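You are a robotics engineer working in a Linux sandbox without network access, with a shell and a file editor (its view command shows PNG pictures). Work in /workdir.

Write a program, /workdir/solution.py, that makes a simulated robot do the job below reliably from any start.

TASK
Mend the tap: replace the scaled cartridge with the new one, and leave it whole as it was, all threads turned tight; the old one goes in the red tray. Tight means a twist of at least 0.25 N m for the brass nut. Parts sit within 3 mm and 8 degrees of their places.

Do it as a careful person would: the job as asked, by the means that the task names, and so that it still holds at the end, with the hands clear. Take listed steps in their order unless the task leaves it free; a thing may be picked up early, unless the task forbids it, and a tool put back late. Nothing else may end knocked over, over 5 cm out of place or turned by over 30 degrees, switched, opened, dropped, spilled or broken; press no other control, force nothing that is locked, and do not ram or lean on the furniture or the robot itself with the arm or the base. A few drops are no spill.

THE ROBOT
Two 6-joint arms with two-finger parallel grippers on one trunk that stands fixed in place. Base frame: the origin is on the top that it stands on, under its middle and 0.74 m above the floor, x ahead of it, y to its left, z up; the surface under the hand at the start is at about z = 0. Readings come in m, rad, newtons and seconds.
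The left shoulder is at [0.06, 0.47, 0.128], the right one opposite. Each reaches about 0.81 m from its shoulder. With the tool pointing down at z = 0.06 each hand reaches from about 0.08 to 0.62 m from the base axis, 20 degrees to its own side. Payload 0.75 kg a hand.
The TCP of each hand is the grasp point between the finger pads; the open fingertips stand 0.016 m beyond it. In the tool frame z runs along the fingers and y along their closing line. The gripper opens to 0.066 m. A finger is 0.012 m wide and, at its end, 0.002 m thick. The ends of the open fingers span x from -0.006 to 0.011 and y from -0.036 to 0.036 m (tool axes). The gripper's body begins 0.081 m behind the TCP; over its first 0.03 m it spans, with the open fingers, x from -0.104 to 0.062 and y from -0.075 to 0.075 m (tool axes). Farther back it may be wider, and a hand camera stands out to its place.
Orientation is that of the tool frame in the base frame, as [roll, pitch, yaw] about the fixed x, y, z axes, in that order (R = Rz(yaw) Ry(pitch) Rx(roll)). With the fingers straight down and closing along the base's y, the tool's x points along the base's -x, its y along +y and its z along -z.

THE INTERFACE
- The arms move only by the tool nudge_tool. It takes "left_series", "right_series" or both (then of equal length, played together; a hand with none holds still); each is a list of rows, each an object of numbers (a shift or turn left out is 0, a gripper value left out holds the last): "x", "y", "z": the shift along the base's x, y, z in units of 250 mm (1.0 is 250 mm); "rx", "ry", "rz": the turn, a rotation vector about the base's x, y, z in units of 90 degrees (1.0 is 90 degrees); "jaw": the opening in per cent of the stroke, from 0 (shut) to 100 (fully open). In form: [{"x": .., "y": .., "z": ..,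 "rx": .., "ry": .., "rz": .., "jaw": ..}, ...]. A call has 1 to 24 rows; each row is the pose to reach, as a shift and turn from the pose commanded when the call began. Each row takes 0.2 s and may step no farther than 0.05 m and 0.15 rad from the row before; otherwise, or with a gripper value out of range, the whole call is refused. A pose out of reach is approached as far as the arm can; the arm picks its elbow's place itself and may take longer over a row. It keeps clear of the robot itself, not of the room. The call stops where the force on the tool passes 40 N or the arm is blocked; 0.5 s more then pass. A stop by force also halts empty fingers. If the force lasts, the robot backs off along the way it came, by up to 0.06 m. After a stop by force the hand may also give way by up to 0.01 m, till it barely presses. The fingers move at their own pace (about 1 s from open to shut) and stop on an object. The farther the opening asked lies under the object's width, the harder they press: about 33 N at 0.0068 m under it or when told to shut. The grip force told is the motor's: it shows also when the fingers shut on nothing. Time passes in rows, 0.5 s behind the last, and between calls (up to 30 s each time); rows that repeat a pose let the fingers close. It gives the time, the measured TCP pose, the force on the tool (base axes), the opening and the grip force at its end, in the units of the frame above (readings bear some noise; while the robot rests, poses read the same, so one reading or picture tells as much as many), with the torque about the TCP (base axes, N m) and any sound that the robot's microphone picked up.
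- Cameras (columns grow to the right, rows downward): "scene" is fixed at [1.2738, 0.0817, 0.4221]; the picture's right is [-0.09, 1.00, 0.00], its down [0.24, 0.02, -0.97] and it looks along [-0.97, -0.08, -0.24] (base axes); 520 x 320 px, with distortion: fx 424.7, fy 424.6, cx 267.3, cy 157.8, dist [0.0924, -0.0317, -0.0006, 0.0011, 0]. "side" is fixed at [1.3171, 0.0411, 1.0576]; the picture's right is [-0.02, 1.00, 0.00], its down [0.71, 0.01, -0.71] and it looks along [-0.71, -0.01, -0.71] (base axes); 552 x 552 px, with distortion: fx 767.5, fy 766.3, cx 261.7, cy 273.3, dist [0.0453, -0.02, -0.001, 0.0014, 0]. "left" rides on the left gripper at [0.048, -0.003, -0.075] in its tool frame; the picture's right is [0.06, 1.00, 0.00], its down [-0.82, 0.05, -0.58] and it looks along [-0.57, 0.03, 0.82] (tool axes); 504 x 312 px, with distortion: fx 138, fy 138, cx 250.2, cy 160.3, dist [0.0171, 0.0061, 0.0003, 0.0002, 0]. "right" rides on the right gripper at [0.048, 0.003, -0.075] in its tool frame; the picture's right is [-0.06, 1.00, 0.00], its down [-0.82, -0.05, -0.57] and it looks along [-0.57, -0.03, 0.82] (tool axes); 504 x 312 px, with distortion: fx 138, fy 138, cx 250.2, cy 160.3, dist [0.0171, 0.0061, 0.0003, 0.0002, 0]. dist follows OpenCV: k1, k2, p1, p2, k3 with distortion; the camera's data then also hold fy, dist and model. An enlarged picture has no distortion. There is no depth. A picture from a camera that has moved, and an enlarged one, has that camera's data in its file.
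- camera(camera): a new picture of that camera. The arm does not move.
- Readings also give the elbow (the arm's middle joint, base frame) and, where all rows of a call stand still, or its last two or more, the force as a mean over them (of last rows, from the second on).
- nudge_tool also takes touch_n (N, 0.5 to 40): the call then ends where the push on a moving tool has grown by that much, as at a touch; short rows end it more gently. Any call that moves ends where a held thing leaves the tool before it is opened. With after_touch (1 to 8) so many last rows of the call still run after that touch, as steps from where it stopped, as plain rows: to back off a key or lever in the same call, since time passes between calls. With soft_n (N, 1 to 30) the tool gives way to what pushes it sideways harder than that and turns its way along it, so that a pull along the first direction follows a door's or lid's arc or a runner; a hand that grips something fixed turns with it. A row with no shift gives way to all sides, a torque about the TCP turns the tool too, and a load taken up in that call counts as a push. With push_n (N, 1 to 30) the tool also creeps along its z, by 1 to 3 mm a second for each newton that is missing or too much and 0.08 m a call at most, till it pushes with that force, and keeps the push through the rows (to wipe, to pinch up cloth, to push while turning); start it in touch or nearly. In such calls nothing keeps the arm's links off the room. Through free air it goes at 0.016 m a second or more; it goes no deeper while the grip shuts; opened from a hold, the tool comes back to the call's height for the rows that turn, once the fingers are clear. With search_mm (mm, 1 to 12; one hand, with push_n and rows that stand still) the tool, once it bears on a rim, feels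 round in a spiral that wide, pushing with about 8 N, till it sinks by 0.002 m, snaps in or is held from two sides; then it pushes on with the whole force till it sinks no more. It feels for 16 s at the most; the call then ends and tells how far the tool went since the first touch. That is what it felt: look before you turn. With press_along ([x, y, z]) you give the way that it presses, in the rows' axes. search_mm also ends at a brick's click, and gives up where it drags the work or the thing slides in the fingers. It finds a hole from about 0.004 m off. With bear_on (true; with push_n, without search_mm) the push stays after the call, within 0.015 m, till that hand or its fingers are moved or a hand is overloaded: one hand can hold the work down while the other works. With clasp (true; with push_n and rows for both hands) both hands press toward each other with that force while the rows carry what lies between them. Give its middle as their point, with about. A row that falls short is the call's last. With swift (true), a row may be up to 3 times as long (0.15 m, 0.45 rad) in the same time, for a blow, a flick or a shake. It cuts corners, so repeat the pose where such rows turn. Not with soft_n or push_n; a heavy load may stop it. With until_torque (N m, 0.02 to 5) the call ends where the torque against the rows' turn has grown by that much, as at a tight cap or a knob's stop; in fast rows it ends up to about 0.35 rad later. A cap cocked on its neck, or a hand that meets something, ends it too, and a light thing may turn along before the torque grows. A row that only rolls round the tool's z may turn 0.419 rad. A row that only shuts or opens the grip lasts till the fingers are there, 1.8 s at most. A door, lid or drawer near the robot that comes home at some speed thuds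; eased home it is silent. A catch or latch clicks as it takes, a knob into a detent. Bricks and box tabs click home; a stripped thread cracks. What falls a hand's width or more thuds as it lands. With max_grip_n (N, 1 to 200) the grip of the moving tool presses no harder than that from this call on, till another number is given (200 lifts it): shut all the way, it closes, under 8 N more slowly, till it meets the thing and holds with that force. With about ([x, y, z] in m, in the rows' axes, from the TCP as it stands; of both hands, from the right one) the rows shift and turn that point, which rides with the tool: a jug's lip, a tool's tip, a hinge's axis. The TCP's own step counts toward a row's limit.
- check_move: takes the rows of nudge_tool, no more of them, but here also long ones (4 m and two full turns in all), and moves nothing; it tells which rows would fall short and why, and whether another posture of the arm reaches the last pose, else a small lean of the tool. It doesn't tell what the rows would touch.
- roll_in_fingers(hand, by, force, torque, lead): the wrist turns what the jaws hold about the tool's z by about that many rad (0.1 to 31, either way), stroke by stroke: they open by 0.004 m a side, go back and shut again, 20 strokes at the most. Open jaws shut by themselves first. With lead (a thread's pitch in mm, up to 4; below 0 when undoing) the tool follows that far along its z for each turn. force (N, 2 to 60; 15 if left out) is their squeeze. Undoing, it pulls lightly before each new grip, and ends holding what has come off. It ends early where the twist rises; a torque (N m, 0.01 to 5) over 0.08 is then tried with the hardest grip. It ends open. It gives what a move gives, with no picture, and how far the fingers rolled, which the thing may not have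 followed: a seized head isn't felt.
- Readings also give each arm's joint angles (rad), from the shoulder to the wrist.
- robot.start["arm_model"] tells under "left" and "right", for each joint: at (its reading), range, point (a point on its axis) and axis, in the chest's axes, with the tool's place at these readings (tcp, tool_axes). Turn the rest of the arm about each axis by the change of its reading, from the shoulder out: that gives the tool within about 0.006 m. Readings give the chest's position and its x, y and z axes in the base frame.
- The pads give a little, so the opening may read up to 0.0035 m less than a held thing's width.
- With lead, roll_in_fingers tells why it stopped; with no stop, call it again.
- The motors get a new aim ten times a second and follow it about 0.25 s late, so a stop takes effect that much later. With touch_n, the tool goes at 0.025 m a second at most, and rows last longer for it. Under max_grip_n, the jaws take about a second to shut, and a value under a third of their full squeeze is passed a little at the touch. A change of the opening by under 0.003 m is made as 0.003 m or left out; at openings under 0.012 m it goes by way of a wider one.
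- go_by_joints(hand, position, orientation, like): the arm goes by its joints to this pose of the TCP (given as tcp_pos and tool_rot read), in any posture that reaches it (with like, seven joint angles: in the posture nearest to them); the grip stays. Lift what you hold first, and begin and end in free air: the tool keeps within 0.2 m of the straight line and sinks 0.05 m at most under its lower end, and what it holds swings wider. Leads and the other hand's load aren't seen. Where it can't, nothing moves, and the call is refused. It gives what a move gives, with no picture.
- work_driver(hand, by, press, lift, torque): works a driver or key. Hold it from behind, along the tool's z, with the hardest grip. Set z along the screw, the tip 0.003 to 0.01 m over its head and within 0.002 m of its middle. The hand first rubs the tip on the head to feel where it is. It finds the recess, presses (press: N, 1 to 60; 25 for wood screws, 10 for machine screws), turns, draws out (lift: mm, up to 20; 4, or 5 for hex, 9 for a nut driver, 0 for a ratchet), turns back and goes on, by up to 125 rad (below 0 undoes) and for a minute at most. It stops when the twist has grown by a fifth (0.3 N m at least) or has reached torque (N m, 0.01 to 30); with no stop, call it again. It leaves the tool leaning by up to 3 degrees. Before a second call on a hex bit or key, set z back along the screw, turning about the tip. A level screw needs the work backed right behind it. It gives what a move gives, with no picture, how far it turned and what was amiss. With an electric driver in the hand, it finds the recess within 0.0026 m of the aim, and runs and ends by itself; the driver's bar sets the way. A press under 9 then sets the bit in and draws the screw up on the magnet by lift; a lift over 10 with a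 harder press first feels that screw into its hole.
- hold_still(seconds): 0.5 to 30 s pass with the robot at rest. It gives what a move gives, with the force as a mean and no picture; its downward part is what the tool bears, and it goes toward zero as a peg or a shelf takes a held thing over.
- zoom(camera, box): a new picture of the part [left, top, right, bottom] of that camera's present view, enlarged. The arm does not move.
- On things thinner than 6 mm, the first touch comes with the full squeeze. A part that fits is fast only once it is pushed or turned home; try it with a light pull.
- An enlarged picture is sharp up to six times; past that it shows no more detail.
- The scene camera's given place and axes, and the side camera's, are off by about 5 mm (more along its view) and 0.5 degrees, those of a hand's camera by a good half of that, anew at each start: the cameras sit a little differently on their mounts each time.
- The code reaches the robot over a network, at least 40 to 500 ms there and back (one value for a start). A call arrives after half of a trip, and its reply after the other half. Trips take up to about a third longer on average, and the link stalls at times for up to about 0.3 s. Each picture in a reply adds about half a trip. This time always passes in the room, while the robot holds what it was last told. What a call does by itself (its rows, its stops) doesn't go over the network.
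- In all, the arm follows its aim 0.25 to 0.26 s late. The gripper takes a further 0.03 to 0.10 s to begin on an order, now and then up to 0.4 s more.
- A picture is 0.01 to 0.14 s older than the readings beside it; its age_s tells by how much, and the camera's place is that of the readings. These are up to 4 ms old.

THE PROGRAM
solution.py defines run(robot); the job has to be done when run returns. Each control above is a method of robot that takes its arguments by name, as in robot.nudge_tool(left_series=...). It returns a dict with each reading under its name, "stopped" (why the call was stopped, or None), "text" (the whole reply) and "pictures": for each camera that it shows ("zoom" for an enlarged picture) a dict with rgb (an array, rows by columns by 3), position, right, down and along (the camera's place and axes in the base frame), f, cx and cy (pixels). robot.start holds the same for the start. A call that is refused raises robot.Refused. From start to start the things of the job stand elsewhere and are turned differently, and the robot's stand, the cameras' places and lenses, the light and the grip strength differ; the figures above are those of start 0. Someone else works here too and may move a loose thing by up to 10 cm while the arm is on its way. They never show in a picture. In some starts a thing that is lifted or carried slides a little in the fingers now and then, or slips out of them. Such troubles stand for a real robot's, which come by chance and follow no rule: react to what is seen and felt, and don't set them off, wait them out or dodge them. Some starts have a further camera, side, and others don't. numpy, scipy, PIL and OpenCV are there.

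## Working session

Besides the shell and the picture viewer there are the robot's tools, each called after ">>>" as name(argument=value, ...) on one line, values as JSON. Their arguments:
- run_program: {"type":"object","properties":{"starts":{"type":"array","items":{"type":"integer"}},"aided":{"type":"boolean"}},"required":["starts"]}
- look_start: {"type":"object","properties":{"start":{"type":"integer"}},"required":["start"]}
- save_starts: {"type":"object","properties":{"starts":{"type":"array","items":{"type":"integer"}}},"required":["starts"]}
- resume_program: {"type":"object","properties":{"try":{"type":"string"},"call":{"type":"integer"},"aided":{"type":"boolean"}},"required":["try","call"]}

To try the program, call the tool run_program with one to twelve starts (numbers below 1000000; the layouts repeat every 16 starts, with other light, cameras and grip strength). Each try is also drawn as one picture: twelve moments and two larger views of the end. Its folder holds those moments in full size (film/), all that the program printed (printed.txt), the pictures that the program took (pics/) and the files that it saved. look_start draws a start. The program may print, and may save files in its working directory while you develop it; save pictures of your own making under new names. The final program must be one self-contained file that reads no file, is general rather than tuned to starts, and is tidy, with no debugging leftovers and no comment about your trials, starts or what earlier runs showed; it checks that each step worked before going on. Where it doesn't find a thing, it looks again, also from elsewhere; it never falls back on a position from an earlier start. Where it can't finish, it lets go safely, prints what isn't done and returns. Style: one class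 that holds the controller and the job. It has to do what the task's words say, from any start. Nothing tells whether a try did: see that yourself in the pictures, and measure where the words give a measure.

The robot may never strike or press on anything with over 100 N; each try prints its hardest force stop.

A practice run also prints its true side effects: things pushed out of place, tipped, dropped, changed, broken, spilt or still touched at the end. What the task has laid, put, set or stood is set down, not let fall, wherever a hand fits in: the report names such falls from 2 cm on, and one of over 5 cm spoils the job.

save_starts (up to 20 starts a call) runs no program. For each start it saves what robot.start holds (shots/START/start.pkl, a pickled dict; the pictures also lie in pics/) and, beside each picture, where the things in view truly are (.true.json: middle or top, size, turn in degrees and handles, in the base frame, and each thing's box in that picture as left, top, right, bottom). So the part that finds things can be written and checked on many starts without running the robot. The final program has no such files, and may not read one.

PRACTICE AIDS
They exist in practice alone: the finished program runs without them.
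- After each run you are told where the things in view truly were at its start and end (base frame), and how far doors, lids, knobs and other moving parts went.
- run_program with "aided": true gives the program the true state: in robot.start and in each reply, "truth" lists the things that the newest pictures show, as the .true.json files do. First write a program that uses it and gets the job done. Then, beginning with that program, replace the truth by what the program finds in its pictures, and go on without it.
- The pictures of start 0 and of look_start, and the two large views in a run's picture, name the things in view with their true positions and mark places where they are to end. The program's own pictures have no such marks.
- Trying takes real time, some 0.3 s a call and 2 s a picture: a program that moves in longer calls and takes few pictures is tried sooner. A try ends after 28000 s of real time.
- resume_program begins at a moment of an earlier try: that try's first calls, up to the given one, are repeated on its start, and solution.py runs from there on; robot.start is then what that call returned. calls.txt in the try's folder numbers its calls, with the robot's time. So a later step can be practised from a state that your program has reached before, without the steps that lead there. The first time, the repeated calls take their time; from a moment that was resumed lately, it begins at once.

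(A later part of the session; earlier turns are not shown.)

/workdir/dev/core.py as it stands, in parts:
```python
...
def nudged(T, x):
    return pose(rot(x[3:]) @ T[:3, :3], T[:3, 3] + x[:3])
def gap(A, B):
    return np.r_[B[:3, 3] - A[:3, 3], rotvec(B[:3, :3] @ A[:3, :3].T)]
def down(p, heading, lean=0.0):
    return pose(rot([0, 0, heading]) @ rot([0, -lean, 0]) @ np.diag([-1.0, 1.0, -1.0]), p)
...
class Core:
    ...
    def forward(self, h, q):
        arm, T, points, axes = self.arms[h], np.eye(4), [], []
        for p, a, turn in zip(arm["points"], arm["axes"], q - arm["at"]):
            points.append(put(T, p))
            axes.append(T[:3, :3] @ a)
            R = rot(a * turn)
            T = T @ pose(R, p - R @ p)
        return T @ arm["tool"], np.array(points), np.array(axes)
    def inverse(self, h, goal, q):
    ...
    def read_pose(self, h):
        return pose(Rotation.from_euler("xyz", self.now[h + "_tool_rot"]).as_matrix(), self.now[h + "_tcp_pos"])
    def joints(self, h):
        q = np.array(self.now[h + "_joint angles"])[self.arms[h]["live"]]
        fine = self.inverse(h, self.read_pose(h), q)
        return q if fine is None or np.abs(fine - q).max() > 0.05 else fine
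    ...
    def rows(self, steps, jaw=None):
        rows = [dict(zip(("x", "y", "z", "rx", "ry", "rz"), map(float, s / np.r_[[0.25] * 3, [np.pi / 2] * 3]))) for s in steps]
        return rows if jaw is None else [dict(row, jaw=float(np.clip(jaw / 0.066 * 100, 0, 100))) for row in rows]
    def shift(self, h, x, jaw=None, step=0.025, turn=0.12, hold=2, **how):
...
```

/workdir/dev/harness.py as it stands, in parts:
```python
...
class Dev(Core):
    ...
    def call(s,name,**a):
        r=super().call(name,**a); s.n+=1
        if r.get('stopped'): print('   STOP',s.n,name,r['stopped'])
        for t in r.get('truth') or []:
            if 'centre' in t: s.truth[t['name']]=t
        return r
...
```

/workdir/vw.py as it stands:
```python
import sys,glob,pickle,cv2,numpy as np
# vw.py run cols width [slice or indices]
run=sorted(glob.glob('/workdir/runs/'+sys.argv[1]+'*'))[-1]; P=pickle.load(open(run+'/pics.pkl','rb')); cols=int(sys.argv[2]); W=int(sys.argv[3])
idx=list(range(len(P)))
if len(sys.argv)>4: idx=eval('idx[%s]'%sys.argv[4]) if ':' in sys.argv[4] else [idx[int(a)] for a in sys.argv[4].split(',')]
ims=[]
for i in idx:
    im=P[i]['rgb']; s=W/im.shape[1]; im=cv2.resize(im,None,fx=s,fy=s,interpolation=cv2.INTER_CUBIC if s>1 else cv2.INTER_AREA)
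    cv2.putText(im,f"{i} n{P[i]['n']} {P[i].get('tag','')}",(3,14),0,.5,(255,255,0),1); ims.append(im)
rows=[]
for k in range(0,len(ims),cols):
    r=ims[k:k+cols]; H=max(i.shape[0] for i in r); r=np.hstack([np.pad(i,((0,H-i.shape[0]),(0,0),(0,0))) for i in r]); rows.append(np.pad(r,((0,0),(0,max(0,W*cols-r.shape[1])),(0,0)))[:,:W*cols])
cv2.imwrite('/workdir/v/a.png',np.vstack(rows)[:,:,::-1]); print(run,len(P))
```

```bash
cd /workdir && grep -v settle runs/012_start0/printed.txt | cut -c1-230 | head -30; python vw.py 012 3 520
```

```text
[85] b tool [-95.4  86.5 163. ] tilt [ 0.6 -0.5] hd -89.9 F [-0.3, 0.2, -2.5] M [0.07, -0.04, 0.0] w 0.0552 32.7  stops so far: 2
[87] over 0.0323 tool [-95.2  84.8  44.4] tilt [-0.2 -0. ] hd -89.6 F [0.3, 0.8, 1.3] M [-0.08, 0.04, 0.03] w 0.0552 32.6  stops so far: 2
   STOP 89 nudge_tool stopped in row 7 (right hand): the force on the tool changed by as much as was asked; the commanded pose now lies on the row's line, as far along as the tool got
[89] touch tool [-94.6  86.2  32.1] tilt [-0.   0.3] hd -89.5 F [-1.2, -1.0, -0.3] M [0.08, -0.14, 0.02] w 0.0552 33.0 stopped in row 7 (right hand): the force on the tool changed by as much as was asked; the commanded pose now li
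 [3.142, -2.793]
chest position: [-0.0001, 0.0001, 0.1279]
chest axes: [[1.0, 0.0, 0.0], [0.0, 1.0, 0.0], [0.0, 0.0, 1.0]]
stops so far: 2
stopped in row 7 (right hand): the force on the tool changed by as much as was asked; the commanded pose now lies on the row's line, as far along as the tool got
[90] open tool [-93.4  86.1  32. ] tilt [0.4 0.3] hd -89.4 F [0.8, 1.0, 0.3] M [0.03, -0.09, 0.03] w 0.066 0.1  stops so far: 2
[91] up tool [-96.2  85.9  95.6] tilt [0.2 1. ] hd -90.1 F [-0.6, -0.2, -1.6] M [0.07, -0.05, 0.03] w 0.066 0.2  stops so far: 2
{'name': 'cover dome', 'centre': [0.46, -0.219, 0.024], 'size': [0.056, 0.056, 0.032], 'yaw': 135.0, 'tilt': 0, 'foot_top_z': [0.008, 0.04]}
[114] nut tool [  0.3  -0.7 114.9] tilt [ 0.1 -0.4] hd -89.8 F [5.4, 5.0, 0.6] M [-0.02, 0.09, 0.0] w 0.066 0.0  stops so far: 2
saved 117
   STOP 118 roll_in_fingers it turns too hard, or the strokes slip, at about 1.32 N m
[118] roll tool [ 1.2 -0.7 96.6] tilt [-0.3  0.8] hd -10.0 F [-1.4, -0.9, 0.1] M [-0.01, -0.03, -0.01] w 0.066 0.0 it turns too hard, or the strokes slip, at about 1.32 N m stops so far: 2 fingers rolled: -0.541 strokes: 2 stopped
{'name': 'brass nut', 'centre': [0.453, -0.091, 0.102], 'size': [0.05, 0.05, 0.02], 'yaw': 142.0, 'tilt': 0, 'foot_top_z': [0.092, 0.112]} {'name': 'tap body', 'centre': [0.434, -0.071, 0.054], 'size': [0.196, 0.11, 0.092], 'yaw':
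t: 226.3
left_tcp_pos: [0.3323, 0.0947, 0.3107]
left_tool_rot: [3.124, 0.075, -2.925]
left_contact_force: [0.0, -1.0, -0.9]
left_mean force: [-0.17, -0.05, 0.06]
left_moment: [0.02, 0.01, 0.01]
left_gripper_width: 0.066
left_grasp_force: 0.1
left_joint angles: [0.976, 0.531, 0.0, 0.504, -0.087, 2.093, 1.147]
left_elbow: [0.1739, 0.3022, 0.3571]
right_tcp_pos: [0.4538, -0.0854, 0.0953]
right_tool_rot: [-3.129, -0.073, -0.93]
right_contact_force: [-1.4, -0.9, 0.1]
/workdir/runs/012_start0 12
```

View /workdir/v/a.png

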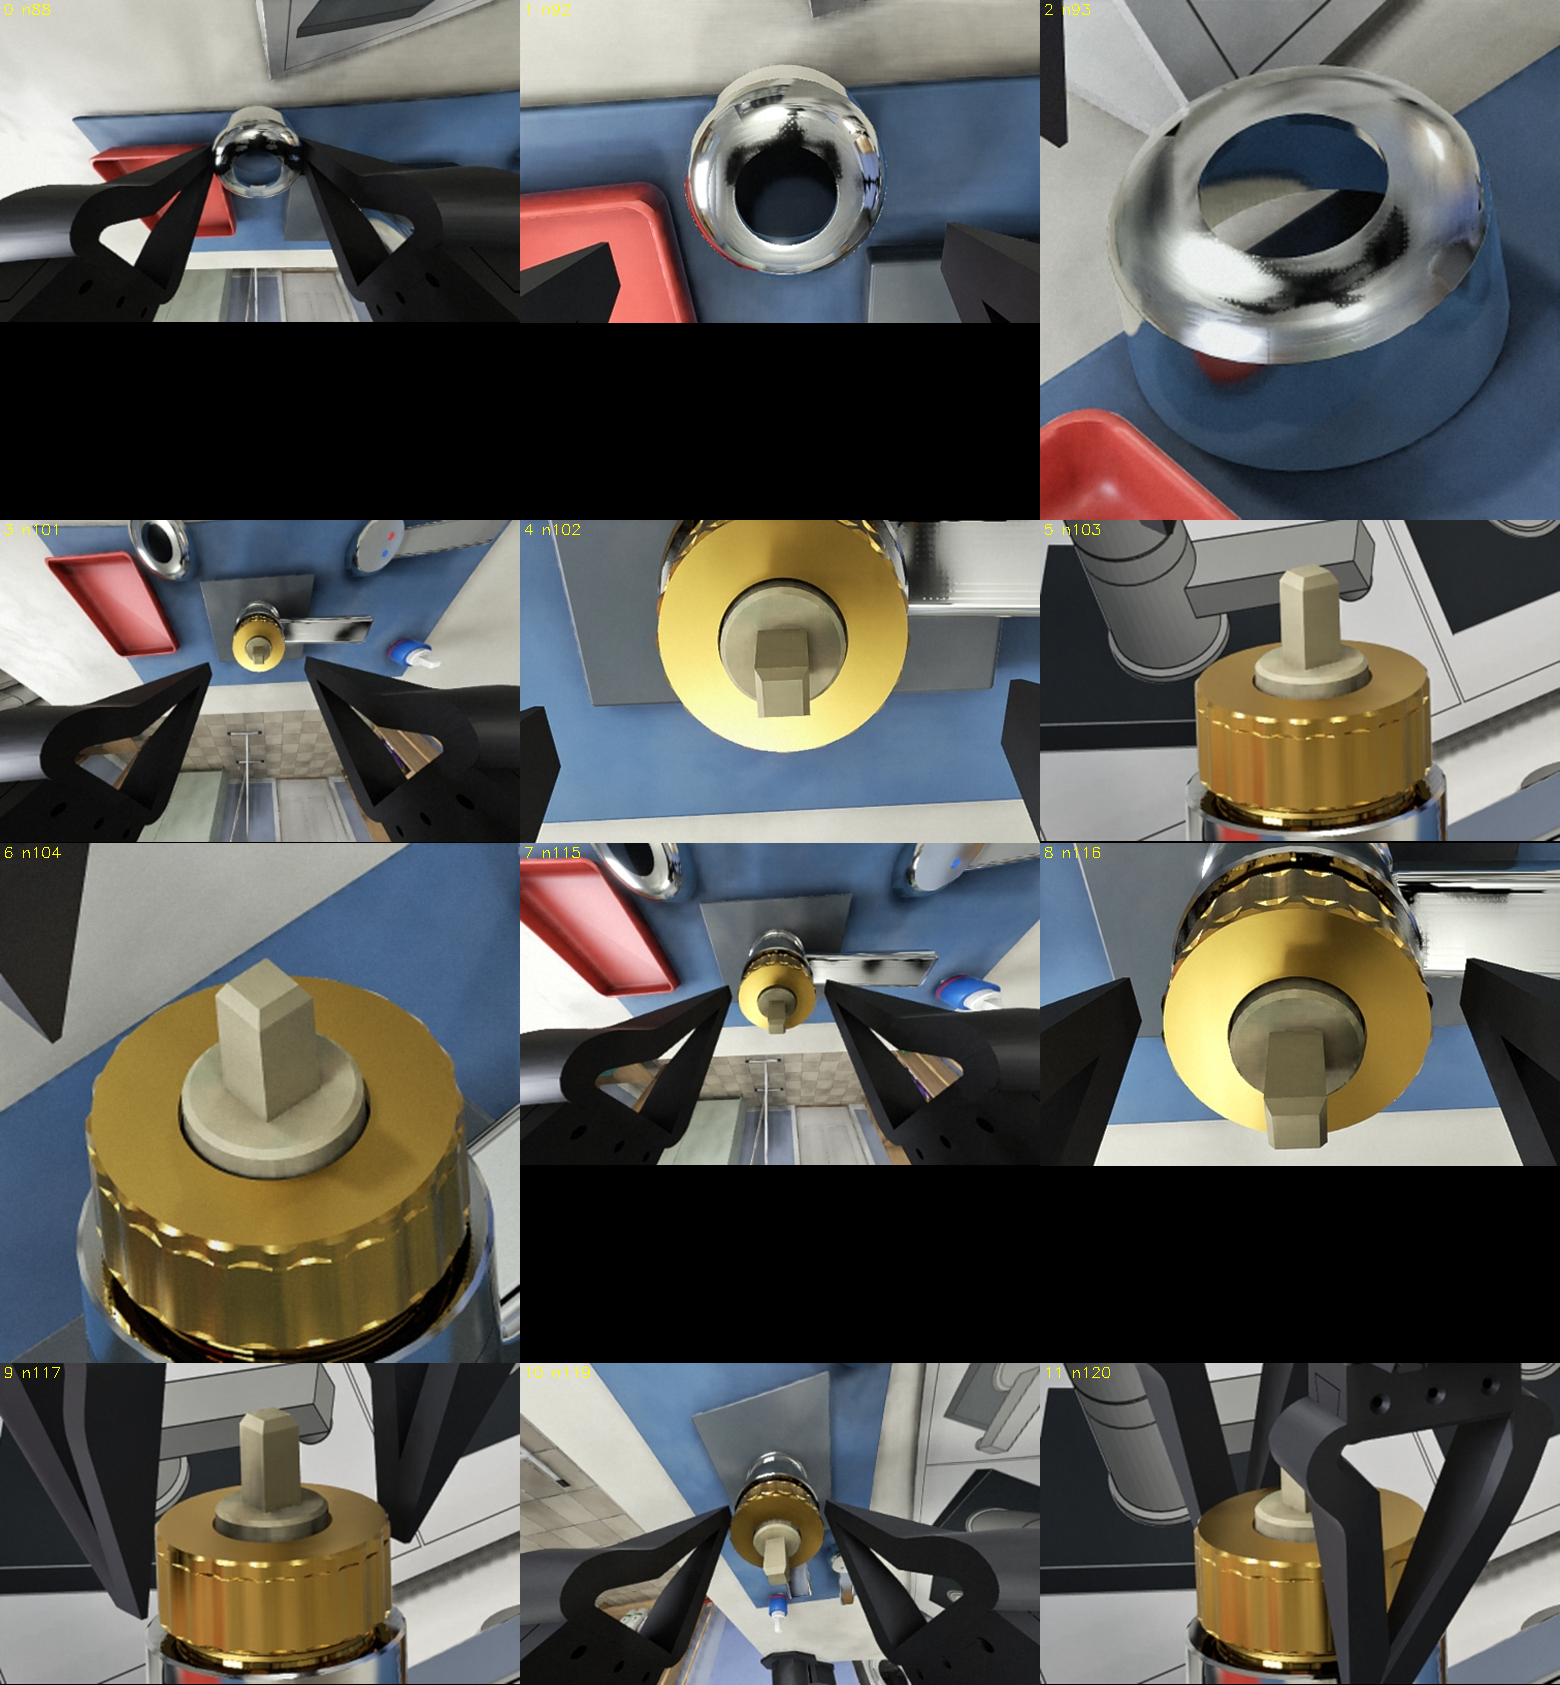

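```bash
cd /workdir && cat > solution.py <<'EOF'
import sys; sys.path.insert(0,'/workdir/dev')
from harness import *
def run(robot):
    b=Dev(robot); log=[]
    print(b.arms['right']['range'])
    for h in ('right','left'):
        S=b.read_pose(h); sgn=1 if h=='left' else -1
        aim=down(S[:3,3],0)
        def rec(tag):
            q=b.joints(h); qa=b.inverse(h,aim,q); log.append((h,tag,q,qa,b.now[h+'_contact_force'],b.now[h+'_moment'],b.now['t']))
            print(h,tag.ljust(8),'lead',(qa-q)*1e3,'xyz',gap(b.read_pose(h),aim)[:3]*1e3,'F',b.now[h+'_contact_force'],'%.1f'%b.now['t'],b.now['stopped'] or '')
        def go(x,tag,n=8,hold=3):
            nonlocal aim
            x=np.r_[x,np.zeros(6-len(x))]
            b.call('nudge_tool',**{h+'_series':b.rows([x*np.sin(np.pi/2*min(i,n)/n) for i in range(1,n+hold+1)])}); aim=nudged(aim,x); rec(tag)
        go([0,0,.0],'none')
        go([0,0,-.04],'down'); go([0,0,.04],'up')
        aim=down([.42,sgn*.12,.25],0)
        r=b.call('go_by_joints',hand=h,position=list(aim[:3,3]),orientation=list(Rotation.from_matrix(aim[:3,:3]).as_euler('xyz'))); rec('gbj')
        b.call('hold_still',seconds=5); rec('still')
        go([0,0,-.03],'down'); go([0,0,.03],'up'); go([0,0,-.03],'down')
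        for k in range(8): go([0,0,.004],'up4',n=2)
        for k in range(8): go([0,0,-.004],'dn4',n=2)
        go([0,0,0,0,0,2.],'roll',n=22,hold=2); go([0,0,0,0,0,-2.],'roll',n=22,hold=2)
        go([0,0,0,0,0,2.],'rollfast',n=8,hold=2); go([0,0,0,0,0,-2.],'rollfast',n=8,hold=2)
        b.shift(h,[0,0,0],jaw=0,hold=5); rec('shut'); b.shift(h,[0,0,0],jaw=.066,hold=5); rec('open')
        go([.03,0,0],'+x'); go([-.03,0,0],'-x'); go([0,.03,0],'+y'); go([0,-.03,0],'-y')
        go([0,0,0,.1,0,0],'+rx'); go([0,0,0,-.1,0,0],'-rx'); go([0,0,0,0,.1,0],'+ry'); go([0,0,0,0,-.1,0],'-ry')
        go([-.1,sgn*.15,.05],'away')
    pickle.dump(log,open('log.pkl','wb'))
EOF
```

```text
(no output)
```

>>> run_program(starts=[0,5], aided=true)

```text
start 0: the program ran to its end; ended at 222 s after 78 calls; force stops 0; side effects: none; picture: runs/013_start0/film.png
truly, at the start (base frame, m): new cartridge middle [0.331, 0.107, 0.039], turned 154.0 degrees; cover dome middle [0.453, -0.092, 0.104], turned 135.0 degrees; tap lever middle [0.427, -0.066, 0.14], turned 135.0 degrees; red tray top [0.559, -0.233, 0.012], turned 135.0 degrees; tap leaflet middle [0.196, -0.208, 0.133], turned 148.0 degrees; tap body middle [0.433, -0.072, 0.054], turned 135.0 degrees; blue work mat middle [0.445, -0.078, 0.004], turned 135.0 degrees; red tray middle [0.559, -0.233, 0.018], turned 135.0 degrees
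truly, at the end (base frame, m): new cartridge middle [0.331, 0.107, 0.039], turned 154.0 degrees; cover dome middle [0.453, -0.092, 0.104], turned 135.0 degrees; tap lever middle [0.427, -0.066, 0.14], turned 135.0 degrees; red tray top [0.559, -0.233, 0.012], turned 135.0 degrees; tap leaflet middle [0.196, -0.208, 0.133], turned 148.0 degrees; tap body middle [0.433, -0.072, 0.054], turned 135.0 degrees; blue work mat middle [0.445, -0.078, 0.004], turned 135.0 degrees; red tray middle [0.559, -0.233, 0.018], turned 135.0 degrees; green draining board middle [0.349, -0.265, -0.138], turned 45.0 degrees; yellow t-shirt middle [0.348, -0.652, 0.036], its own corners (two of the hem, then the upper outer ends) [[0.398, -0.581, 0.006], [0.357, -0.649, 0.005], [0.244, -0.616, 0.005], [0.441, -0.664, 0.005]], the middle of its top edge [0.265, -0.696, 0.006], 20% lying open; washing tub middle [0.342, -0.645, 0.043], turned 135.0 degrees
5.2, 3.7, -4.0] 150.8 
left up4      lead [  0.2  -2.7 -18.2  -1.7   7.1  -2. ] xyz [0.  0.3 6.4] F [-3.9, 4.3, -2.5] 152.8 
left dn4      lead [ -0.7 -20.4   4.6  -0.1  -3.7  -2.3] xyz [-1.2  1.7  9. ] F [1.6, -3.0, 2.0] 154.9 
left dn4      lead [ -1.2 -34.7   1.3   0.8  -3.8  -4.2] xyz [-1.9  2.5 17.1] F [3.9, -3.4, 3.0] 156.9 
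left dn4      lead [ -0.6 -42.8  -8.3  -0.5   2.5  -3.8] xyz [-2.5  3.  23.9] F [3.3, -4.0, 1.3] 158.8 
left dn4      lead [ -0.5 -43.2  -3.2  -1.3   1.4  -3.9] xyz [-2.6  3.2 22.7] F [5.5, -5.0, 3.4] 160.9 
left dn4      lead [ -0.6 -47.    2.   -0.5  -3.5  -3.8] xyz [-2.5  3.  23.1] F [5.8, -4.7, 2.7] 162.9 
left dn4      lead [ -0.6 -45.4   1.2  -0.5  -4.3  -3.7] xyz [-2.1  2.6 22.5] F [5.3, -4.5, 1.4] 165.0 
left dn4      lead [ -0.6 -44.3  -1.7  -0.5  -2.5  -3.7] xyz [-1.9  2.4 22.8] F [4.7, -4.7, 2.4] 167.0 
left dn4      lead [ -0.6 -47.3  -0.9  -0.5  -0.3  -3.7] xyz [-2.3  2.8 24.1] F [4.7, -4.8, 2.3] 169.0 
left roll     lead [ -0.  -41.1  -9.9  -1.2   5.5   0.7] xyz [-2.   2.3 23.6] F [6.2, -4.5, 1.3] 174.7 
left roll     lead [ -0.3 -36.1  -9.4  -1.9   4.   -1.9] xyz [-1.4  2.1 20.9] F [3.1, -2.5, 1.3] 180.6 
left rollfast lead [  0.3 -36.6  -8.6  -2.8   1.1   2.8] xyz [-1.2  1.7 20.9] F [3.5, -3.9, 1.9] 183.5 
left rollfast lead [  0.2 -34.3  -8.1  -1.9   0.9  -0.1] xyz [-1.2  1.5 19.6] F [0.5, -0.1, -0.2] 186.6 
left shut     lead [  0.4 -33.3  -4.4  -2.6  -3.1   0.6] xyz [-0.9  1.3 18. ] F [3.4, -3.6, 1.8] 189.5 
left open     lead [  0.  -32.1  -1.3  -1.2  -7.3  -0.4] xyz [-0.6  0.9 16.5] F [-1.5, 1.8, -2.2] 192.6 
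left +x       lead [ -3.4  -5.3 -15.1   0.5   5.1  -2.8] xyz [1.1 1.3 7. ] F [-5.1, 4.4, -2.3] 195.8 
left -x       lead [  3.  -47.1   1.5   0.7  -3.6   5.3] xyz [-3.5  1.1 23.3] F [5.4, -4.9, 1.9] 199.2 
left +y       lead [ -3.9 -41.2  -7.1   1.5   2.7  -3.7] xyz [-1.  3. 22.] F [2.7, -2.7, 0.0] 202.4 
left -y       lead [ 2.4 -8.  -8.2  0.7  1.7  4.2] xyz [-0.9 -1.   6.4] F [-3.9, 4.8, -2.6] 205.5 
left +rx      lead [ 1.1 -7.7 -8.4  0.3  3.1  1.6] xyz [-0.7 -0.2  6.2] F [1.1, 0.5, 0.0] 208.8 
left -rx      lead [ -1.6 -47.4   0.8   0.4  -5.5  -0.3] xyz [-1.5  2.5 23.6] F [4.9, -5.8, 2.4] 212.0 
left +ry      lead [ -3.4 -10.2  -5.    3.5  -1.5   2.5] xyz [0.7 0.8 6.5] F [-5.1, 4.8, -3.2] 215.2 
left -ry      lead [  1.8 -44.6  -3.9  -3.2  -0.1   0.2] xyz [-2.4  1.9 23.6] F [4.9, -4.3, 1.8] 218.3 
left away     lead [ -0.4 -31.2   1.8  -2.    3.1  -4.1] xyz [-3.8  3.6  9.8] F [3.0, -1.9, 1.3] 221.5

start 5: the program ran to its end; ended at 221 s after 78 calls; force stops 0; side effects: none; picture: runs/013_start5/film.png
truly, at the start (base frame, m): new cartridge middle [0.356, 0.052, 0.039], turned 97.0 degrees; cover dome middle [0.262, -0.099, 0.104], turned 45.0 degrees; tap lever middle [0.287, -0.073, 0.14], turned 45.0 degrees; red tray top [0.12, -0.205, 0.012], turned 45.0 degrees; folded t-shirt middle [0.361, 0.675, 0.036], turned 46.0 degrees; folded t-shirt middle [0.365, 0.667, 0.015], turned 44.0 degrees; pile board middle [0.366, 0.666, 0.003], turned 45.0 degrees; tap leaflet middle [0.226, 0.195, 0.133], turned 49.0 degrees; tap body middle [0.281, -0.079, 0.054], turned 45.0 degrees; red tray middle [0.12, -0.205, 0.018], turned 45.0 degrees; blue work mat middle [0.276, -0.092, 0.004], turned 45.0 degrees
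truly, at the end (base frame, m): new cartridge middle [0.356, 0.052, 0.039], turned 97.0 degrees; cover dome middle [0.262, -0.099, 0.104], turned 45.0 degrees; tap lever middle [0.287, -0.073, 0.14], turned 45.0 degrees; red tray top [0.12, -0.205, 0.012], turned 45.0 degrees; tap leaflet middle [0.226, 0.195, 0.133], turned 49.0 degrees; tap body middle [0.281, -0.079, 0.054], turned 45.0 degrees; blue work mat middle [0.276, -0.092, 0.004], turned 45.0 degrees; red tray middle [0.12, -0.205, 0.018], turned 45.0 degrees
2] 150.8 
left up4      lead [ -1.9   3.6 -26.4   2.9  13.3  -1.4] xyz [0.3 0.3 5.5] F [-5.0, 3.7, -3.0] 152.9 
left dn4      lead [ -1.7 -11.2  -7.1   3.    1.6   0.1] xyz [-0.5  0.9  7.6] F [0.7, -0.9, 2.2] 154.8 
left dn4      lead [ -1.6 -21.6  -5.    2.3  -0.6  -1.2] xyz [-1.   1.5 12.3] F [3.3, -2.9, 1.8] 156.8 
left dn4      lead [ -1.  -31.5  -9.3   1.8   2.9   0.3] xyz [-1.9  2.1 18.5] F [4.6, -4.1, 3.1] 158.8 
left dn4      lead [ -1.8 -40.1 -11.5   3.4   2.5   0.2] xyz [-2.   2.3 23.5] F [5.3, -5.6, 1.7] 160.8 
left dn4      lead [ -1.1 -46.2   0.    2.6  -2.3  -0.4] xyz [-2.7  2.7 23.3] F [5.4, -5.9, 3.5] 162.7 
left dn4      lead [ -1.2 -42.9  -9.    1.9   1.3  -0.5] xyz [-1.9  2.2 24.2] F [3.4, -4.1, 2.0] 164.7 
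left dn4      lead [ -0.9 -46.1  -5.4   1.9   0.9  -0.3] xyz [-2.3  2.4 24.8] F [4.9, -6.1, 2.4] 166.6 
left dn4      lead [ -1.2 -47.4  -0.4   1.8  -2.8  -0.6] xyz [-2.1  2.4 24. ] F [5.7, -5.6, 1.1] 168.7 
left roll     lead [ -1.  -40.5 -10.   -0.6   4.    3.9] xyz [-1.5  2.3 23.3] F [4.1, -3.4, 1.4] 174.4 
left roll     lead [ -0.3 -38.4   0.4   0.   -6.9  -7.4] xyz [-1.2  1.4 19.2] F [-1.9, 2.0, -2.4] 180.2 
left rollfast lead [  0.1 -37.6   0.1  -0.6  -3.5   5.1] xyz [-1.7  1.7 18.9] F [-2.3, 2.0, -2.2] 183.2 
left rollfast lead [ -0.4 -34.4  -6.2   1.7  -2.9  -1.2] xyz [-1.1  0.9 19.1] F [-1.3, 2.1, -3.0] 186.1 
left shut     lead [ -0.4 -35.6   1.7   1.7  -6.8  -1.2] xyz [-1.4  1.2 17.4] F [-2.2, 1.3, -1.7] 189.1 
left open     lead [  0.1 -34.6   1.7   0.2  -6.4  -1. ] xyz [-1.4  1.2 16.9] F [1.7, -1.5, 0.5] 192.1 
left +x       lead [-2.5 -8.6 -3.9  1.9 -1.3 -3.3] xyz [0.5 0.8 5.6] F [-5.9, 4.6, -2.8] 195.2 
left -x       lead [  2.8 -49.8  -0.7   1.2  -3.6   0.2] xyz [-3.4  1.  25.3] F [4.9, -4.8, 2.6] 198.4 
left +y       lead [ -1.9 -43.9  -3.8   0.4  -3.7  -3.8] xyz [-1.1  2.1 22.3] F [3.6, -4.6, 0.9] 201.6 
left -y       lead [  2.3   1.7 -23.4  -0.1   9.3   0.8] xyz [ 0.2 -1.8  6. ] F [-3.8, 3.9, -2.7] 204.8 
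left +rx      lead [  4.6 -13.1   2.2  -5.8  -3.8  -2.4] xyz [-1.3 -0.4  6. ] F [-5.1, 5.3, -2.6] 207.9 
left -rx      lead [ -3.3 -54.   12.3   5.5 -15.2  -1.7] xyz [-1.7  2.5 23.6] F [5.5, -5.4, 1.9] 211.1 
left +ry      lead [ -2.5  -2.2 -15.7   4.    6.3   0.6] xyz [0.6 0.2 5.5] F [-4.3, 4.3, -2.3] 214.2 
left -ry      lead [  5.6 -50.4   3.   -5.8  -8.3   3.6] xyz [-3.2  0.7 24.5] F [4.9, -5.6, 2.5] 217.3 
left away     lead [ -5.3 -30.4  -3.5   1.    6.5  -4.4] xyz [-2.9  4.2 11.1] F [2.5, -2.6, 0.5] 220.5
```

```bash
cd /workdir && head -52 runs/013_start0/printed.txt | cut -c1-150
```

```text
[[-3.1  3.1]
 [-1.8  1.2]
 [ 0.   3.1]
 [-3.1  3.1]
 [-1.8  2.2]
 [-3.1  3.1]]
right none     lead [ -0.8  -7.8  11.4   1.9 -12.5  -0.8] xyz [-0.1 -0.1 -0.2] F [0.5, -1.1, -1.0] 3.0 
right down     lead [ -0.1 -28.3  17.6   0.5 -17.7   0.6] xyz [-1.6 -2.6  5.8] F [2.0, 3.4, 1.9] 6.2 
right up       lead [-0.6  2.6  4.2  1.9 -9.9 -0.6] xyz [ 0.9  1.8 -2.2] F [-2.4, -3.0, -3.3] 9.3 
right gbj      lead [ -2.2   3.5 -29.8  -0.1  11.   -3.8] xyz [ 1.4 -0.2  6.5] F [-5.3, -4.5, -2.8] 11.1 
right still    lead [ -0.5  -5.7 -13.5  -0.1   3.9  -2.1] xyz [ 0.  -0.4  6.6] F [-4.2, -2.3, -1.7] 17.1 
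right down     lead [  0.1 -46.9   0.8  -1.2  -1.7  -3.2] xyz [-2.4 -2.6 23.4] F [5.0, 6.0, 2.4] 20.3 
right up       lead [ -0.5  -3.8 -17.6  -0.1   6.1  -2.1] xyz [ 0.1 -0.3  6.8] F [-5.3, -5.4, -2.9] 23.4 
right down     lead [  0.2 -46.    0.2  -1.2  -2.   -3.1] xyz [-2.3 -2.4 23.1] F [6.1, 5.2, 2.4] 26.6 
right up4      lead [ -0.2 -40.  -18.    0.4   5.9  -2. ] xyz [-1.5 -1.5 25.3] F [-1.1, -1.0, -2.8] 28.5 
right up4      lead [ -0.4 -31.1 -23.4   0.9  10.3  -3.3] xyz [-1.3 -1.3 22.4] F [-1.7, -1.0, -3.1] 30.5 
right up4      lead [  0.1 -23.2 -24.5   0.9  10.5  -3. ] xyz [-1.1 -0.8 18.7] F [-2.7, -2.6, -2.3] 32.5 
right up4      lead [  0.3 -17.3 -25.2   0.2  10.3  -0.9] xyz [-0.8 -0.5 15.9] F [-2.5, -2.5, -2.3] 34.5 
right up4      lead [ -0.1  -7.1 -17.4   0.7   7.1  -1.4] xyz [-0.3 -0.2  8.5] F [-5.2, -4.5, -2.8] 36.4 
right up4      lead [  0.3  -1.9 -21.5  -0.1   8.1  -1.2] xyz [0.1 0.3 7. ] F [-5.1, -4.5, -4.0] 38.4 
right up4      lead [ -0.1   0.3 -24.6  -0.1   9.   -1.7] xyz [0.4 0.3 6.7] F [-5.4, -5.2, -4.0] 40.4 
right up4      lead [  0.2  -2.7 -20.8  -0.1   8.3  -1.4] xyz [-0.2 -0.1  7.1] F [-2.6, -3.7, -2.1] 42.3 
right dn4      lead [  0.4 -16.4  -0.5  -0.   -2.6  -1.1] xyz [-1.1 -0.8  8.4] F [1.3, 2.4, 2.6] 44.3 
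right dn4      lead [  0.4 -29.8   4.9   0.9  -5.2  -0.6] xyz [-2.2 -1.6 13.6] F [2.5, 3.2, 2.9] 46.3 
right dn4      lead [ -0.  -35.5  -0.1   0.9  -1.6  -3. ] xyz [-2.5 -2.2 17.9] F [4.4, 4.6, 3.5] 48.3 
right dn4      lead [  0.2 -42.9  -5.3   0.3  -1.   -2.7] xyz [-2.5 -2.2 23.1] F [5.7, 5.4, 2.6] 50.3 
right dn4      lead [  1.2 -47.1   1.1  -0.4  -2.6  -2. ] xyz [-3.2 -2.4 23.4] F [4.8, 5.3, 3.1] 52.3 
right dn4      lead [  0.5 -46.4   1.    1.   -1.7  -2.3] xyz [-3.1 -2.4 23.1] F [5.9, 5.5, 2.8] 54.2 
right dn4      lead [  0.4 -45.   -0.2   1.   -1.9  -2.5] xyz [-2.7 -2.1 22.7] F [3.9, 3.5, 1.5] 56.2 
right dn4      lead [  0.2 -43.7  -3.    1.   -0.3  -2.6] xyz [-2.4 -1.9 22.9] F [4.4, 4.6, 0.7] 58.2 
right roll     lead [  0.1 -40.2  -8.4   2.7   3.4  -8.1] xyz [-2.4 -1.5 22.7] F [2.6, 1.7, 0.7] 64.0 
right roll     lead [ -0.2 -37.3  -1.3   2.8  -5.7   6.5] xyz [-1.6 -0.9 19.1] F [2.1, 1.3, 0.7] 69.7 
right rollfast lead [  0.1 -34.6  -8.9   4.    1.1  -2.8] xyz [-1.9 -0.7 20. ] F [-1.1, -0.9, -0.4] 72.7 
right rollfast lead [ -0.7 -34.1 -10.3   1.1   0.1  -0.4] xyz [-0.9 -1.1 20.1] F [0.1, -0.3, -1.1] 75.7 
right shut     lead [ -0.5 -33.2  -9.3   0.4   0.4   1.6] xyz [-1.  -1.2 19.4] F [-0.7, 0.4, -1.3] 78.7 
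right open     lead [ -0.6 -32.2  -7.9   0.3   0.8   1.4] xyz [-1.1 -1.4 18.5] F [-1.0, -0.7, -2.2] 81.6 
right +x       lead [ -0.5 -10.1  -6.4  -0.8  -1.6  -1.1] xyz [ 0.3 -0.3  7.1] F [-4.2, -3.8, -1.7] 84.8 
right -x       lead [  3.4 -47.7   2.7  -0.8  -5.7   3.3] xyz [-3.3 -1.  23.2] F [5.4, 5.6, 1.8] 87.9 
right +y       lead [ 3.  -9.6 -7.7 -0.7  0.7  2.4] xyz [-1.2  0.8  7.2] F [-6.0, -5.8, -3.7] 91.1 
right -y       lead [ -1.  -52.1   9.6  -1.1  -8.   -1.2] xyz [-2.3 -3.2 23.5] F [4.9, 6.6, 2.9] 94.4 
right +rx      lead [ -1.6 -50.    5.6   2.5  -8.   -1.5] xyz [-2.2 -2.4 23.6] F [5.0, 4.0, 1.8] 97.5 
right -rx      lead [  1.6  -4.7 -18.4  -0.8   7.1  -0.1] xyz [-0.   0.9  7.7] F [-3.8, -3.3, -2.1] 100.8 
right +ry      lead [ -2.1  -6.1 -11.5   2.4   4.7  -1.6] xyz [ 0.3 -0.6  6.3] F [-6.4, -3.8, -3.6] 103.9 
right -ry      lead [  1.8 -47.2   0.9   0.5  -5.7   1. ] xyz [-2.7 -1.2 23.5] F [5.9, 5.1, 2.5] 107.2 
right away     lead [ -5.5 -31.    1.5   1.    2.1  -6.8] xyz [-2.9 -4.3  9.8] F [2.7, 2.9, 0.5] 110.4 
left none     lead [ -0.4 -27.2  48.    1.1 -36.9   1.8] xyz [0. 0. 0.] F [-0.6, 0.3, 0.8] 113.6 
left down     lead [ -0.2 -34.7  23.1   1.5 -26.    2.1] xyz [-1.2  1.8  9.3] F [2.0, -4.4, 2.0] 116.8 
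left up       lead [  0.2 -15.5  42.4  -0.5 -32.3   1.5] xyz [ 0.7 -1.3 -3.9] F [-2.7, 4.5, -3.8] 119.9 
left gbj      lead [-3.7 -4.1 -7.  -0.2 -1.3 -7.4] xyz [1.6 1.1 4. ] F [-1.1, 1.3, -0.3] 121.5 
left still    lead [ -1.8 -10.4  -5.6  -0.9   0.1  -5.7] xyz [0.2 1.3 6.8] F [0.0, -0.2, 0.7] 127.5 
left down     lead [ -1.5 -43.6  -4.6  -1.3   0.4  -4.8] xyz [-1.4  2.8 23.3] F [5.0, -4.8, 2.2] 130.7 
left up       lead [ -0.8  -1.6 -20.1  -1.7   7.9  -2.9] xyz [0.5 0.5 6.4] F [-5.3, 4.4, -2.9] 133.9 
```

```bash
cd /workdir && cat runs/006_start0/solution.py; head -50 runs/006_start0/printed.txt | cut -c1-200; cat runs/007_start0/solution.py; head -40 runs/007_start0/printed.txt | cut -c1-200
```

```text
import sys; sys.path.insert(0,'/workdir/dev')
from harness import *
def run(robot):
    b=Dev(robot); h='right'; b.raw=robot.start['pictures']
    try:
        for c in('scene','side'): print(c,b.register(b.picture(c,b.raw[c]),(14,7,4,3)))
        c=b.where('plate')[:3,3]
        u=c-[.06,-.47,0]; hd=np.arctan2(u[1],u[0]); u/=np.linalg.norm(u); v=np.array([-u[1],u[0],0])
        b.move(h,down(c-.1*u+[0,0,.3],hd)); print(b.register(b.look(h),(25,14,7,4,3)),np.degrees(b.g[AT[h]]))
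        for du,dv,z,dh,ln in [(-.06,0,.23,0,0),(-.03,0,.2,1.2,0),(-.03,0,.2,-1.2,0),(0,0,.21,0,.3),(-.01,0,.185,0,0)]:
            G=down(c+du*u+dv*v+[0,0,z],hd+dh,ln)
            for i in range(4):
                b.move(h,G); print('   err',gap(b.tool(h),G)*1e3)
            p=b.look(h); print(b.register(p,(10,5,3)),np.degrees(b.g[AT[h]]),b.g[AT[h+'_eye']]*1e3,p['jitter']*1e3)
        b.save()
        hd=b.g[AT['plate']][2]-np.pi/2
        G=down(c+[0,0,.17],hd); b.settle(h,G); b.show(h,'above'); b.register(b.look(h)); b.look(h,[180,100,320,190]); b.near('scene',c+[0,0,.14],.06)
    finally: b.done()
scene {'mat': (125, 144), 'plate': (92, 94), 'tray': (84, 84)}
side {'mat': (140, 156), 'plate': (90, 90), 'tray': (64, 84)}
{'mat': (92, 105), 'plate': (76, 77), 'tray': (27, 51)} [-1.5 -0.3  0.6  3.5  0.8  0.2]
   err [-1.6  0.5 -1.4 -8.   0.3 -2.8]
   err [-0.4 -0.2 -0.1 -3.  -0.6 -3.8]
   err [ 0.2  0.2  0.6  3.9 -1.8  4.1]
   err [ 0.3  0.2  1.8  4.3 -3.8 -0.8]
{'mat': (91, 110), 'plate': (74, 74), 'tray': (40, 62)} [-1.7 -0.3  0.5  3.6  0.7  0.1] [-0.2 -1.2  0.1 -0.3  0.3  0.5] [ 0.1  0.  -0.1  0.1 -0.1 -0. ]
   err [  1.9   0.1  -0.2  -2.4 -14.5  -1.3]
   err [-0.7 -0.4 -0.1 -4.6 -1.4 -0.3]
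   err [-0.6 -0.3  0.4 -4.7 -1.4 -0.1]
   err [-1.7  1.2  0.9  3.9  4.2  1.7]
{'mat': (81, 79), 'plate': (83, 83), 'tray': (7, 13)} [-1.6 -0.1  0.3  3.8  0.7  0.2] [-1.1 -1.8 -0.4 -0.7 -2.2 -0.8] [ 0.   0.  -0.1  0.1 -0.   0.1]
   err [  1.9   0.1  -0.5  24.7 -14.1  -7.7]
   err [ -0.1  -2.3   8.9  15.2 -13.7   1.3]
   err [-0.9 -1.8  8.1  9.6 -8.9  1.5]
   err [-0.8 -0.2  0.9  0.  -1.   3.6]
{'mat': (70, 85), 'plate': (53, 52), 'tray': (65, 65)} [-1.6 -0.1  0.3  3.7  0.7  0.2] [-0.8 -2.1 -0.5 -0.7 -0.9  0. ] [ 0.1  0.1  0.1  0.1 -0.1 -0. ]
   err [ -0.3   0.7  -1.2 -13.5 -56.7 -18.8]
   err [-0.8  0.3 -0.  -3.4  0.6 -7. ]
   err [-0.   0.5  0.  -0.1  0.2  0.5]
   err [ 0.3  0.5 -0.7 -0.1  2.9  1.2]
{'mat': (44, 62), 'plate': (37, 36), 'tray': (40, 57)} [-1.5 -0.1  0.   3.8  0.8  0.2] [-1.  -2.4  0.1 -0.7 -0.4  0.5] [0.  0.1 0.  0.3 0.1 0. ]
   err [  3.4   2.6 -16.9 -15.9  24.4   6.6]
   err [ 1.4 -0.1  1.   3.4 -2.1 -0.9]
   err [-0.5 -1.3 -0.8 -0.7  3.9 -3.3]
   err [-1.3 -1.1  0.9 -0.9  3.9 -3. ]
{'mat': (76, 95), 'plate': (71, 70), 'tray': (60, 84)} [-1.5 -0.1  0.   3.7  0.9  0.3] [-1.  -2.7  0.4 -0.9 -0.5  0.4] [-0.  -0.1 -0.  -0.2 -0.1  0. ]
saved 27
[32] above tool [ -0.7  -0.  164.9] tilt [-0.1  0.5] hd -90.0 F [4.6, 4.7, 1.7] M [-0.03, 0.12, -0.01] w 0.066 0.0  
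saved 35
import sys; sys.path.insert(0,'/workdir/dev')
from harness import *
def run(robot):
    b=Dev(robot,'/workdir/runs/006_start0/state27.pkl'); h='right'
    try:
        c=b.where('plate')[:3,3]; S=np.array([.06,-.47,0])
        c=S+rot([0,0,-.22])@(c-S)
        u=c-S; hd=np.arctan2(u[1],u[0]); u/=np.linalg.norm(u); v=np.array([-u[1],u[0],0]); B=np.array([u,v,UP])
        b.move(h,down(c-.01*u+[0,0,.17],hd)); G=down(c+[0,0,.12],hd); b.move(h,G)
        def e(): x=gap(G,b.tool(h)); return np.r_[B@x[:3]*1e3,np.degrees(B@x[3:])]
        print('first',e())
        for i in range(3): b.call('hold_still',seconds=1); print('hold',e(),b.now[h+'_mean force'])
        for name,d in (('z',UP),('u',u),('v',v)):
            cum=0
            for s in [2]*4+[-2]*8+[2]*4:
                cum+=s; b.shift(h,d*s*1e-3); print(name,cum,e(),B@b.now[h+'_mean force'])
        for z in range(130,200,10):
            b.shift(h,UP*.01); print(z,e(),b.now[h+'_joint angles'],b.now['stopped'],[k for k in b.now if 'short' in k], b.now['text'].split('\n')[0])
    finally: b.done()
first [ 0.4 -1.1  8.7  0.2 -0.8 -0.1]
hold [ 0.2 -1.   8.4  0.2 -0.8 -0.1] [2.95, 2.07, 1.41]
hold [ 0.1 -1.   8.1  0.2 -0.8 -0.1] [2.52, 1.47, 0.94]
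hold [ 0.1 -1.3  7.8  0.3 -0.7 -0.1] [2.07, 1.38, 0.91]
z 2 [-0.  -1.3  7.8  0.3 -0.7 -0.1] [-2.2  0.  -0.6]
z 4 [-0.7 -1.  10.3  0.2 -0.6 -0.1] [-5.1 -0.4 -1.5]
z 6 [-0.3 -1.  12.9  0.2 -0.7 -0.1] [-5.7 -0.7 -2.2]
z 8 [-0.6 -1.1 14.9  0.2 -0.7 -0.1] [-5.1 -0.1 -2. ]
z 6 [-0.4 -1.1 15.1  0.2 -0.8 -0.2] [-2.9 -0.2 -0.6]
z 4 [ 0.6 -1.  15.   0.3 -1.  -0.1] [0.9 0.  0.7]
z 2 [ 0.1 -1.   9.7  0.2 -0.7 -0.1] [ 3.5 -0.3  1.3]
z 0 [ 0.4 -0.8  9.   0.3 -0.9 -0.1] [ 3.9 -0.4  1.8]
z -2 [ 0.2 -1.   5.2  0.3 -0.7 -0.1] [3.1 0.  1.4]
z -4 [ 0.6 -1.   3.9  0.3 -0.8 -0.1] [3.6 0.4 1.3]
z -6 [ 0.1 -0.7  0.7  0.3 -0.7 -0.1] [2.9 0.1 0.9]
z -8 [ 0.4 -0.7 -0.5  0.3 -0.7 -0.2] [ 4.1 -0.3  1.6]
z -6 [ 0.3 -0.6 -0.5  0.3 -0.7 -0.2] [-0.7 -0.3 -0.2]
z -4 [-0.8 -0.8 -0.3  0.2 -0.4 -0.1] [-4.5 -0.5 -1.8]
z -2 [-1.  -0.7  1.   0.2 -0.4 -0.1] [-4.9 -0.1 -1.6]
z 0 [-0.9 -0.6  3.   0.2 -0.4 -0. ] [-4.4 -0.1 -1.9]
u 2 [ 1.  -0.8 11.2  0.3 -1.1 -0.2] [-6.7 -0.1 -1.5]
u 4 [ 3.9 -0.7 12.6  0.3 -1.3 -0.1] [-6.5 -0.1 -1.7]
u 6 [ 4.8 -0.8 12.6  0.3 -1.3 -0. ] [-7.4  0.  -2. ]
u 8 [ 7.5 -0.8 12.6  0.3 -1.3  0. ] [-7.5 -0.6 -2.2]
u 6 [ 7.5 -0.8 12.5  0.3 -1.3  0. ] [ 1.7 -0.   1.5]
u 4 [ 4.4 -0.8  1.6  0.2 -0.2 -0.1] [5.6 0.  1.3]
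u 2 [ 2.1 -0.6 -4.8  0.2  0.5  0. ] [ 7.6 -0.1  1.3]
u 0 [ 0.7 -0.7 -7.1  0.3  0.7 -0.1] [ 8.4 -0.2  1.1]
u -2 [-1.2 -0.6 -6.4  0.3  0.7 -0.1] [8.5 0.2 1.1]
u -4 [-3.4 -0.6 -6.2  0.3  0.7 -0.1] [8.2 0.2 1. ]
u -6 [-5.  -0.6 -6.   0.3  0.7 -0. ] [8.1 0.8 1. ]
u -8 [-7.4 -0.7 -5.9  0.3  0.6 -0.1] [7.7 0.1 1. ]
u -6 [-6.9 -0.7 -4.3  0.3  0.5 -0.1] [-1.2 -0.3 -1.6]
u -4 [-5.4 -0.6  0.4  0.3 -0.1 -0.1] [-3.5  0.  -2. ]
u -2 [-3.2 -0.6  5.9  0.2 -0.7 -0.1] [-5.1 -0.1 -1.7]
u 0 [-0.8 -0.7 12.1  0.3 -1.4 -0.1] [-7.3  0.1 -1.8]
v 2 [-0.6 -0.5 12.3  0.3 -1.4 -0.1] [-6.  -0.3 -1.9]
v 4 [-0.4  1.7 12.7  0.3 -1.4 -0.1] [-5.9 -0.4 -1.7]
v 6 [-0.8  4.1 12.7  0.3 -1.3 -0.1] [-6.3 -0.6 -1.6]
v 8 [ 0.   5.7 12.6  0.2 -1.3 -0.1] [-6.5 -0.5 -1.4]
```

```bash
cd /workdir && cat > solution.py <<'EOF'
import sys; sys.path.insert(0,'/workdir/dev')
from harness import *
def run(robot):
    b=Dev(robot); log=[]; h='left'; rng=np.random.default_rng(int(abs(robot.start['left_tcp_pos'][1])*1e5))
    S=np.array([.06,.47,0])
    def P(r,a,z,hd=0): return down(S+[r*np.cos(a),r*np.sin(a),z],a+hd)
    aim=P(.4,-.2,.25)
    b.call('go_by_joints',hand=h,position=list(aim[:3,3]),orientation=list(Rotation.from_matrix(aim[:3,:3]).as_euler('xyz')))
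    def go(G,tag,hold=2):
        nonlocal aim
        x=gap(aim,G); n=min(22,max(3,int(np.ceil(1.6*max(np.linalg.norm(x[:3])/.03,np.linalg.norm(x[3:])/.13)))))
        q0=b.joints(h); path=[]; q=q0
        for s in np.linspace(0,1,21):
            q=b.inverse(h,nudged(aim,x*s),q); path.append(q)
        b.call('nudge_tool',**{h+'_series':b.rows([x*np.sin(np.pi/2*min(i,n)/n) for i in range(1,n+hold+1)])}); aim=G
        q=b.joints(h); T,pts,ax=b.forward(h,q)
        log.append(dict(tag=tag,q0=q0,q=q,path=np.array(path),pts=pts,T=T,F=b.now[h+'_contact_force'],stop=b.now['stopped']))
    for i in range(22):
        r=rng.uniform(.33,.57); z=rng.uniform(.05,.2 if r<.53 else .14); a=rng.uniform(-.3,-.1); hd=rng.uniform(-.6,.6)
        go(P(r,a,z,hd),'far')
        go(P(r-.03,a+.03,z+.02,hd+.1),'near'); go(P(r,a,z,hd),'near')
    pickle.dump(log,open('log.pkl','wb'))
EOF
```

```text
(no output)
```

>>> run_program(starts=[0,1,2], aided=true)

```text
start 0: the program ran to its end; ended at 151 s after 67 calls; force stops 0; side effects: none; picture: runs/014_start0/film.png
truly, at the start (base frame, m): new cartridge middle [0.331, 0.107, 0.039], turned 154.0 degrees; cover dome middle [0.453, -0.092, 0.104], turned 135.0 degrees; tap lever middle [0.427, -0.066, 0.14], turned 135.0 degrees; red tray top [0.559, -0.233, 0.012], turned 135.0 degrees; tap leaflet middle [0.196, -0.208, 0.133], turned 148.0 degrees; tap body middle [0.433, -0.072, 0.054], turned 135.0 degrees; blue work mat middle [0.445, -0.078, 0.004], turned 135.0 degrees; red tray middle [0.559, -0.233, 0.018], turned 135.0 degrees
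truly, at the end (base frame, m): new cartridge middle [0.331, 0.107, 0.039], turned 154.0 degrees; cover dome middle [0.453, -0.092, 0.104], turned 135.0 degrees; tap lever middle [0.427, -0.066, 0.14], turned 135.0 degrees; red tray top [0.559, -0.233, 0.012], turned 135.0 degrees; tap leaflet middle [0.196, -0.208, 0.133], turned 148.0 degrees; tap body middle [0.433, -0.072, 0.054], turned 135.0 degrees; blue work mat middle [0.445, -0.078, 0.004], turned 135.0 degrees; red tray middle [0.559, -0.233, 0.018], turned 135.0 degrees

start 1: the program ran to its end; ended at 146 s after 67 calls; force stops 0; side effects: none; picture: runs/014_start1/film.png
truly, at the start (base frame, m): new cartridge middle [0.308, 0.102, 0.039], turned -44.0 degrees; cover dome middle [0.453, -0.092, 0.104], turned 135.0 degrees; tap lever middle [0.427, -0.066, 0.14], turned 135.0 degrees; red tray top [0.559, -0.233, 0.012], turned 135.0 degrees; tap leaflet middle [0.172, -0.22, 0.133], turned 129.0 degrees; tap body middle [0.433, -0.072, 0.054], turned 135.0 degrees; blue work mat middle [0.445, -0.078, 0.004], turned 135.0 degrees; red tray middle [0.559, -0.233, 0.018], turned 135.0 degrees
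truly, at the end (base frame, m): new cartridge middle [0.308, 0.102, 0.039], turned -44.0 degrees; cover dome middle [0.453, -0.092, 0.104], turned 135.0 degrees; tap lever middle [0.427, -0.066, 0.14], turned 135.0 degrees; red tray top [0.559, -0.233, 0.012], turned 135.0 degrees; tap leaflet middle [0.172, -0.22, 0.133], turned 129.0 degrees; tap body middle [0.433, -0.072, 0.054], turned 135.0 degrees; blue work mat middle [0.445, -0.078, 0.004], turned 135.0 degrees; red tray middle [0.559, -0.233, 0.018], turned 135.0 degrees

start 2: the program ran to its end; ended at 125 s after 67 calls; force stops 0; side effects: none; picture: runs/014_start2/film.png
truly, at the start (base frame, m): new cartridge middle [0.331, 0.147, 0.039], turned -169.0 degrees; cover dome middle [0.453, -0.092, 0.104], turned 135.0 degrees; tap lever middle [0.427, -0.066, 0.14], turned 135.0 degrees; red tray top [0.559, -0.233, 0.012], turned 135.0 degrees; tap leaflet middle [0.205, -0.199, 0.133], turned 136.0 degrees; tap body middle [0.433, -0.072, 0.054], turned 135.0 degrees; blue work mat middle [0.445, -0.078, 0.004], turned 135.0 degrees; red tray middle [0.559, -0.233, 0.018], turned 135.0 degrees
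truly, at the end (base frame, m): new cartridge middle [0.331, 0.147, 0.039], turned -169.0 degrees; cover dome middle [0.453, -0.092, 0.104], turned 135.0 degrees; tap lever middle [0.427, -0.066, 0.14], turned 135.0 degrees; red tray top [0.559, -0.233, 0.012], turned 135.0 degrees; tap leaflet middle [0.205, -0.199, 0.133], turned 136.0 degrees; tap body middle [0.433, -0.072, 0.054], turned 135.0 degrees; blue work mat middle [0.445, -0.078, 0.004], turned 135.0 degrees; red tray middle [0.559, -0.233, 0.018], turned 135.0 degrees
```

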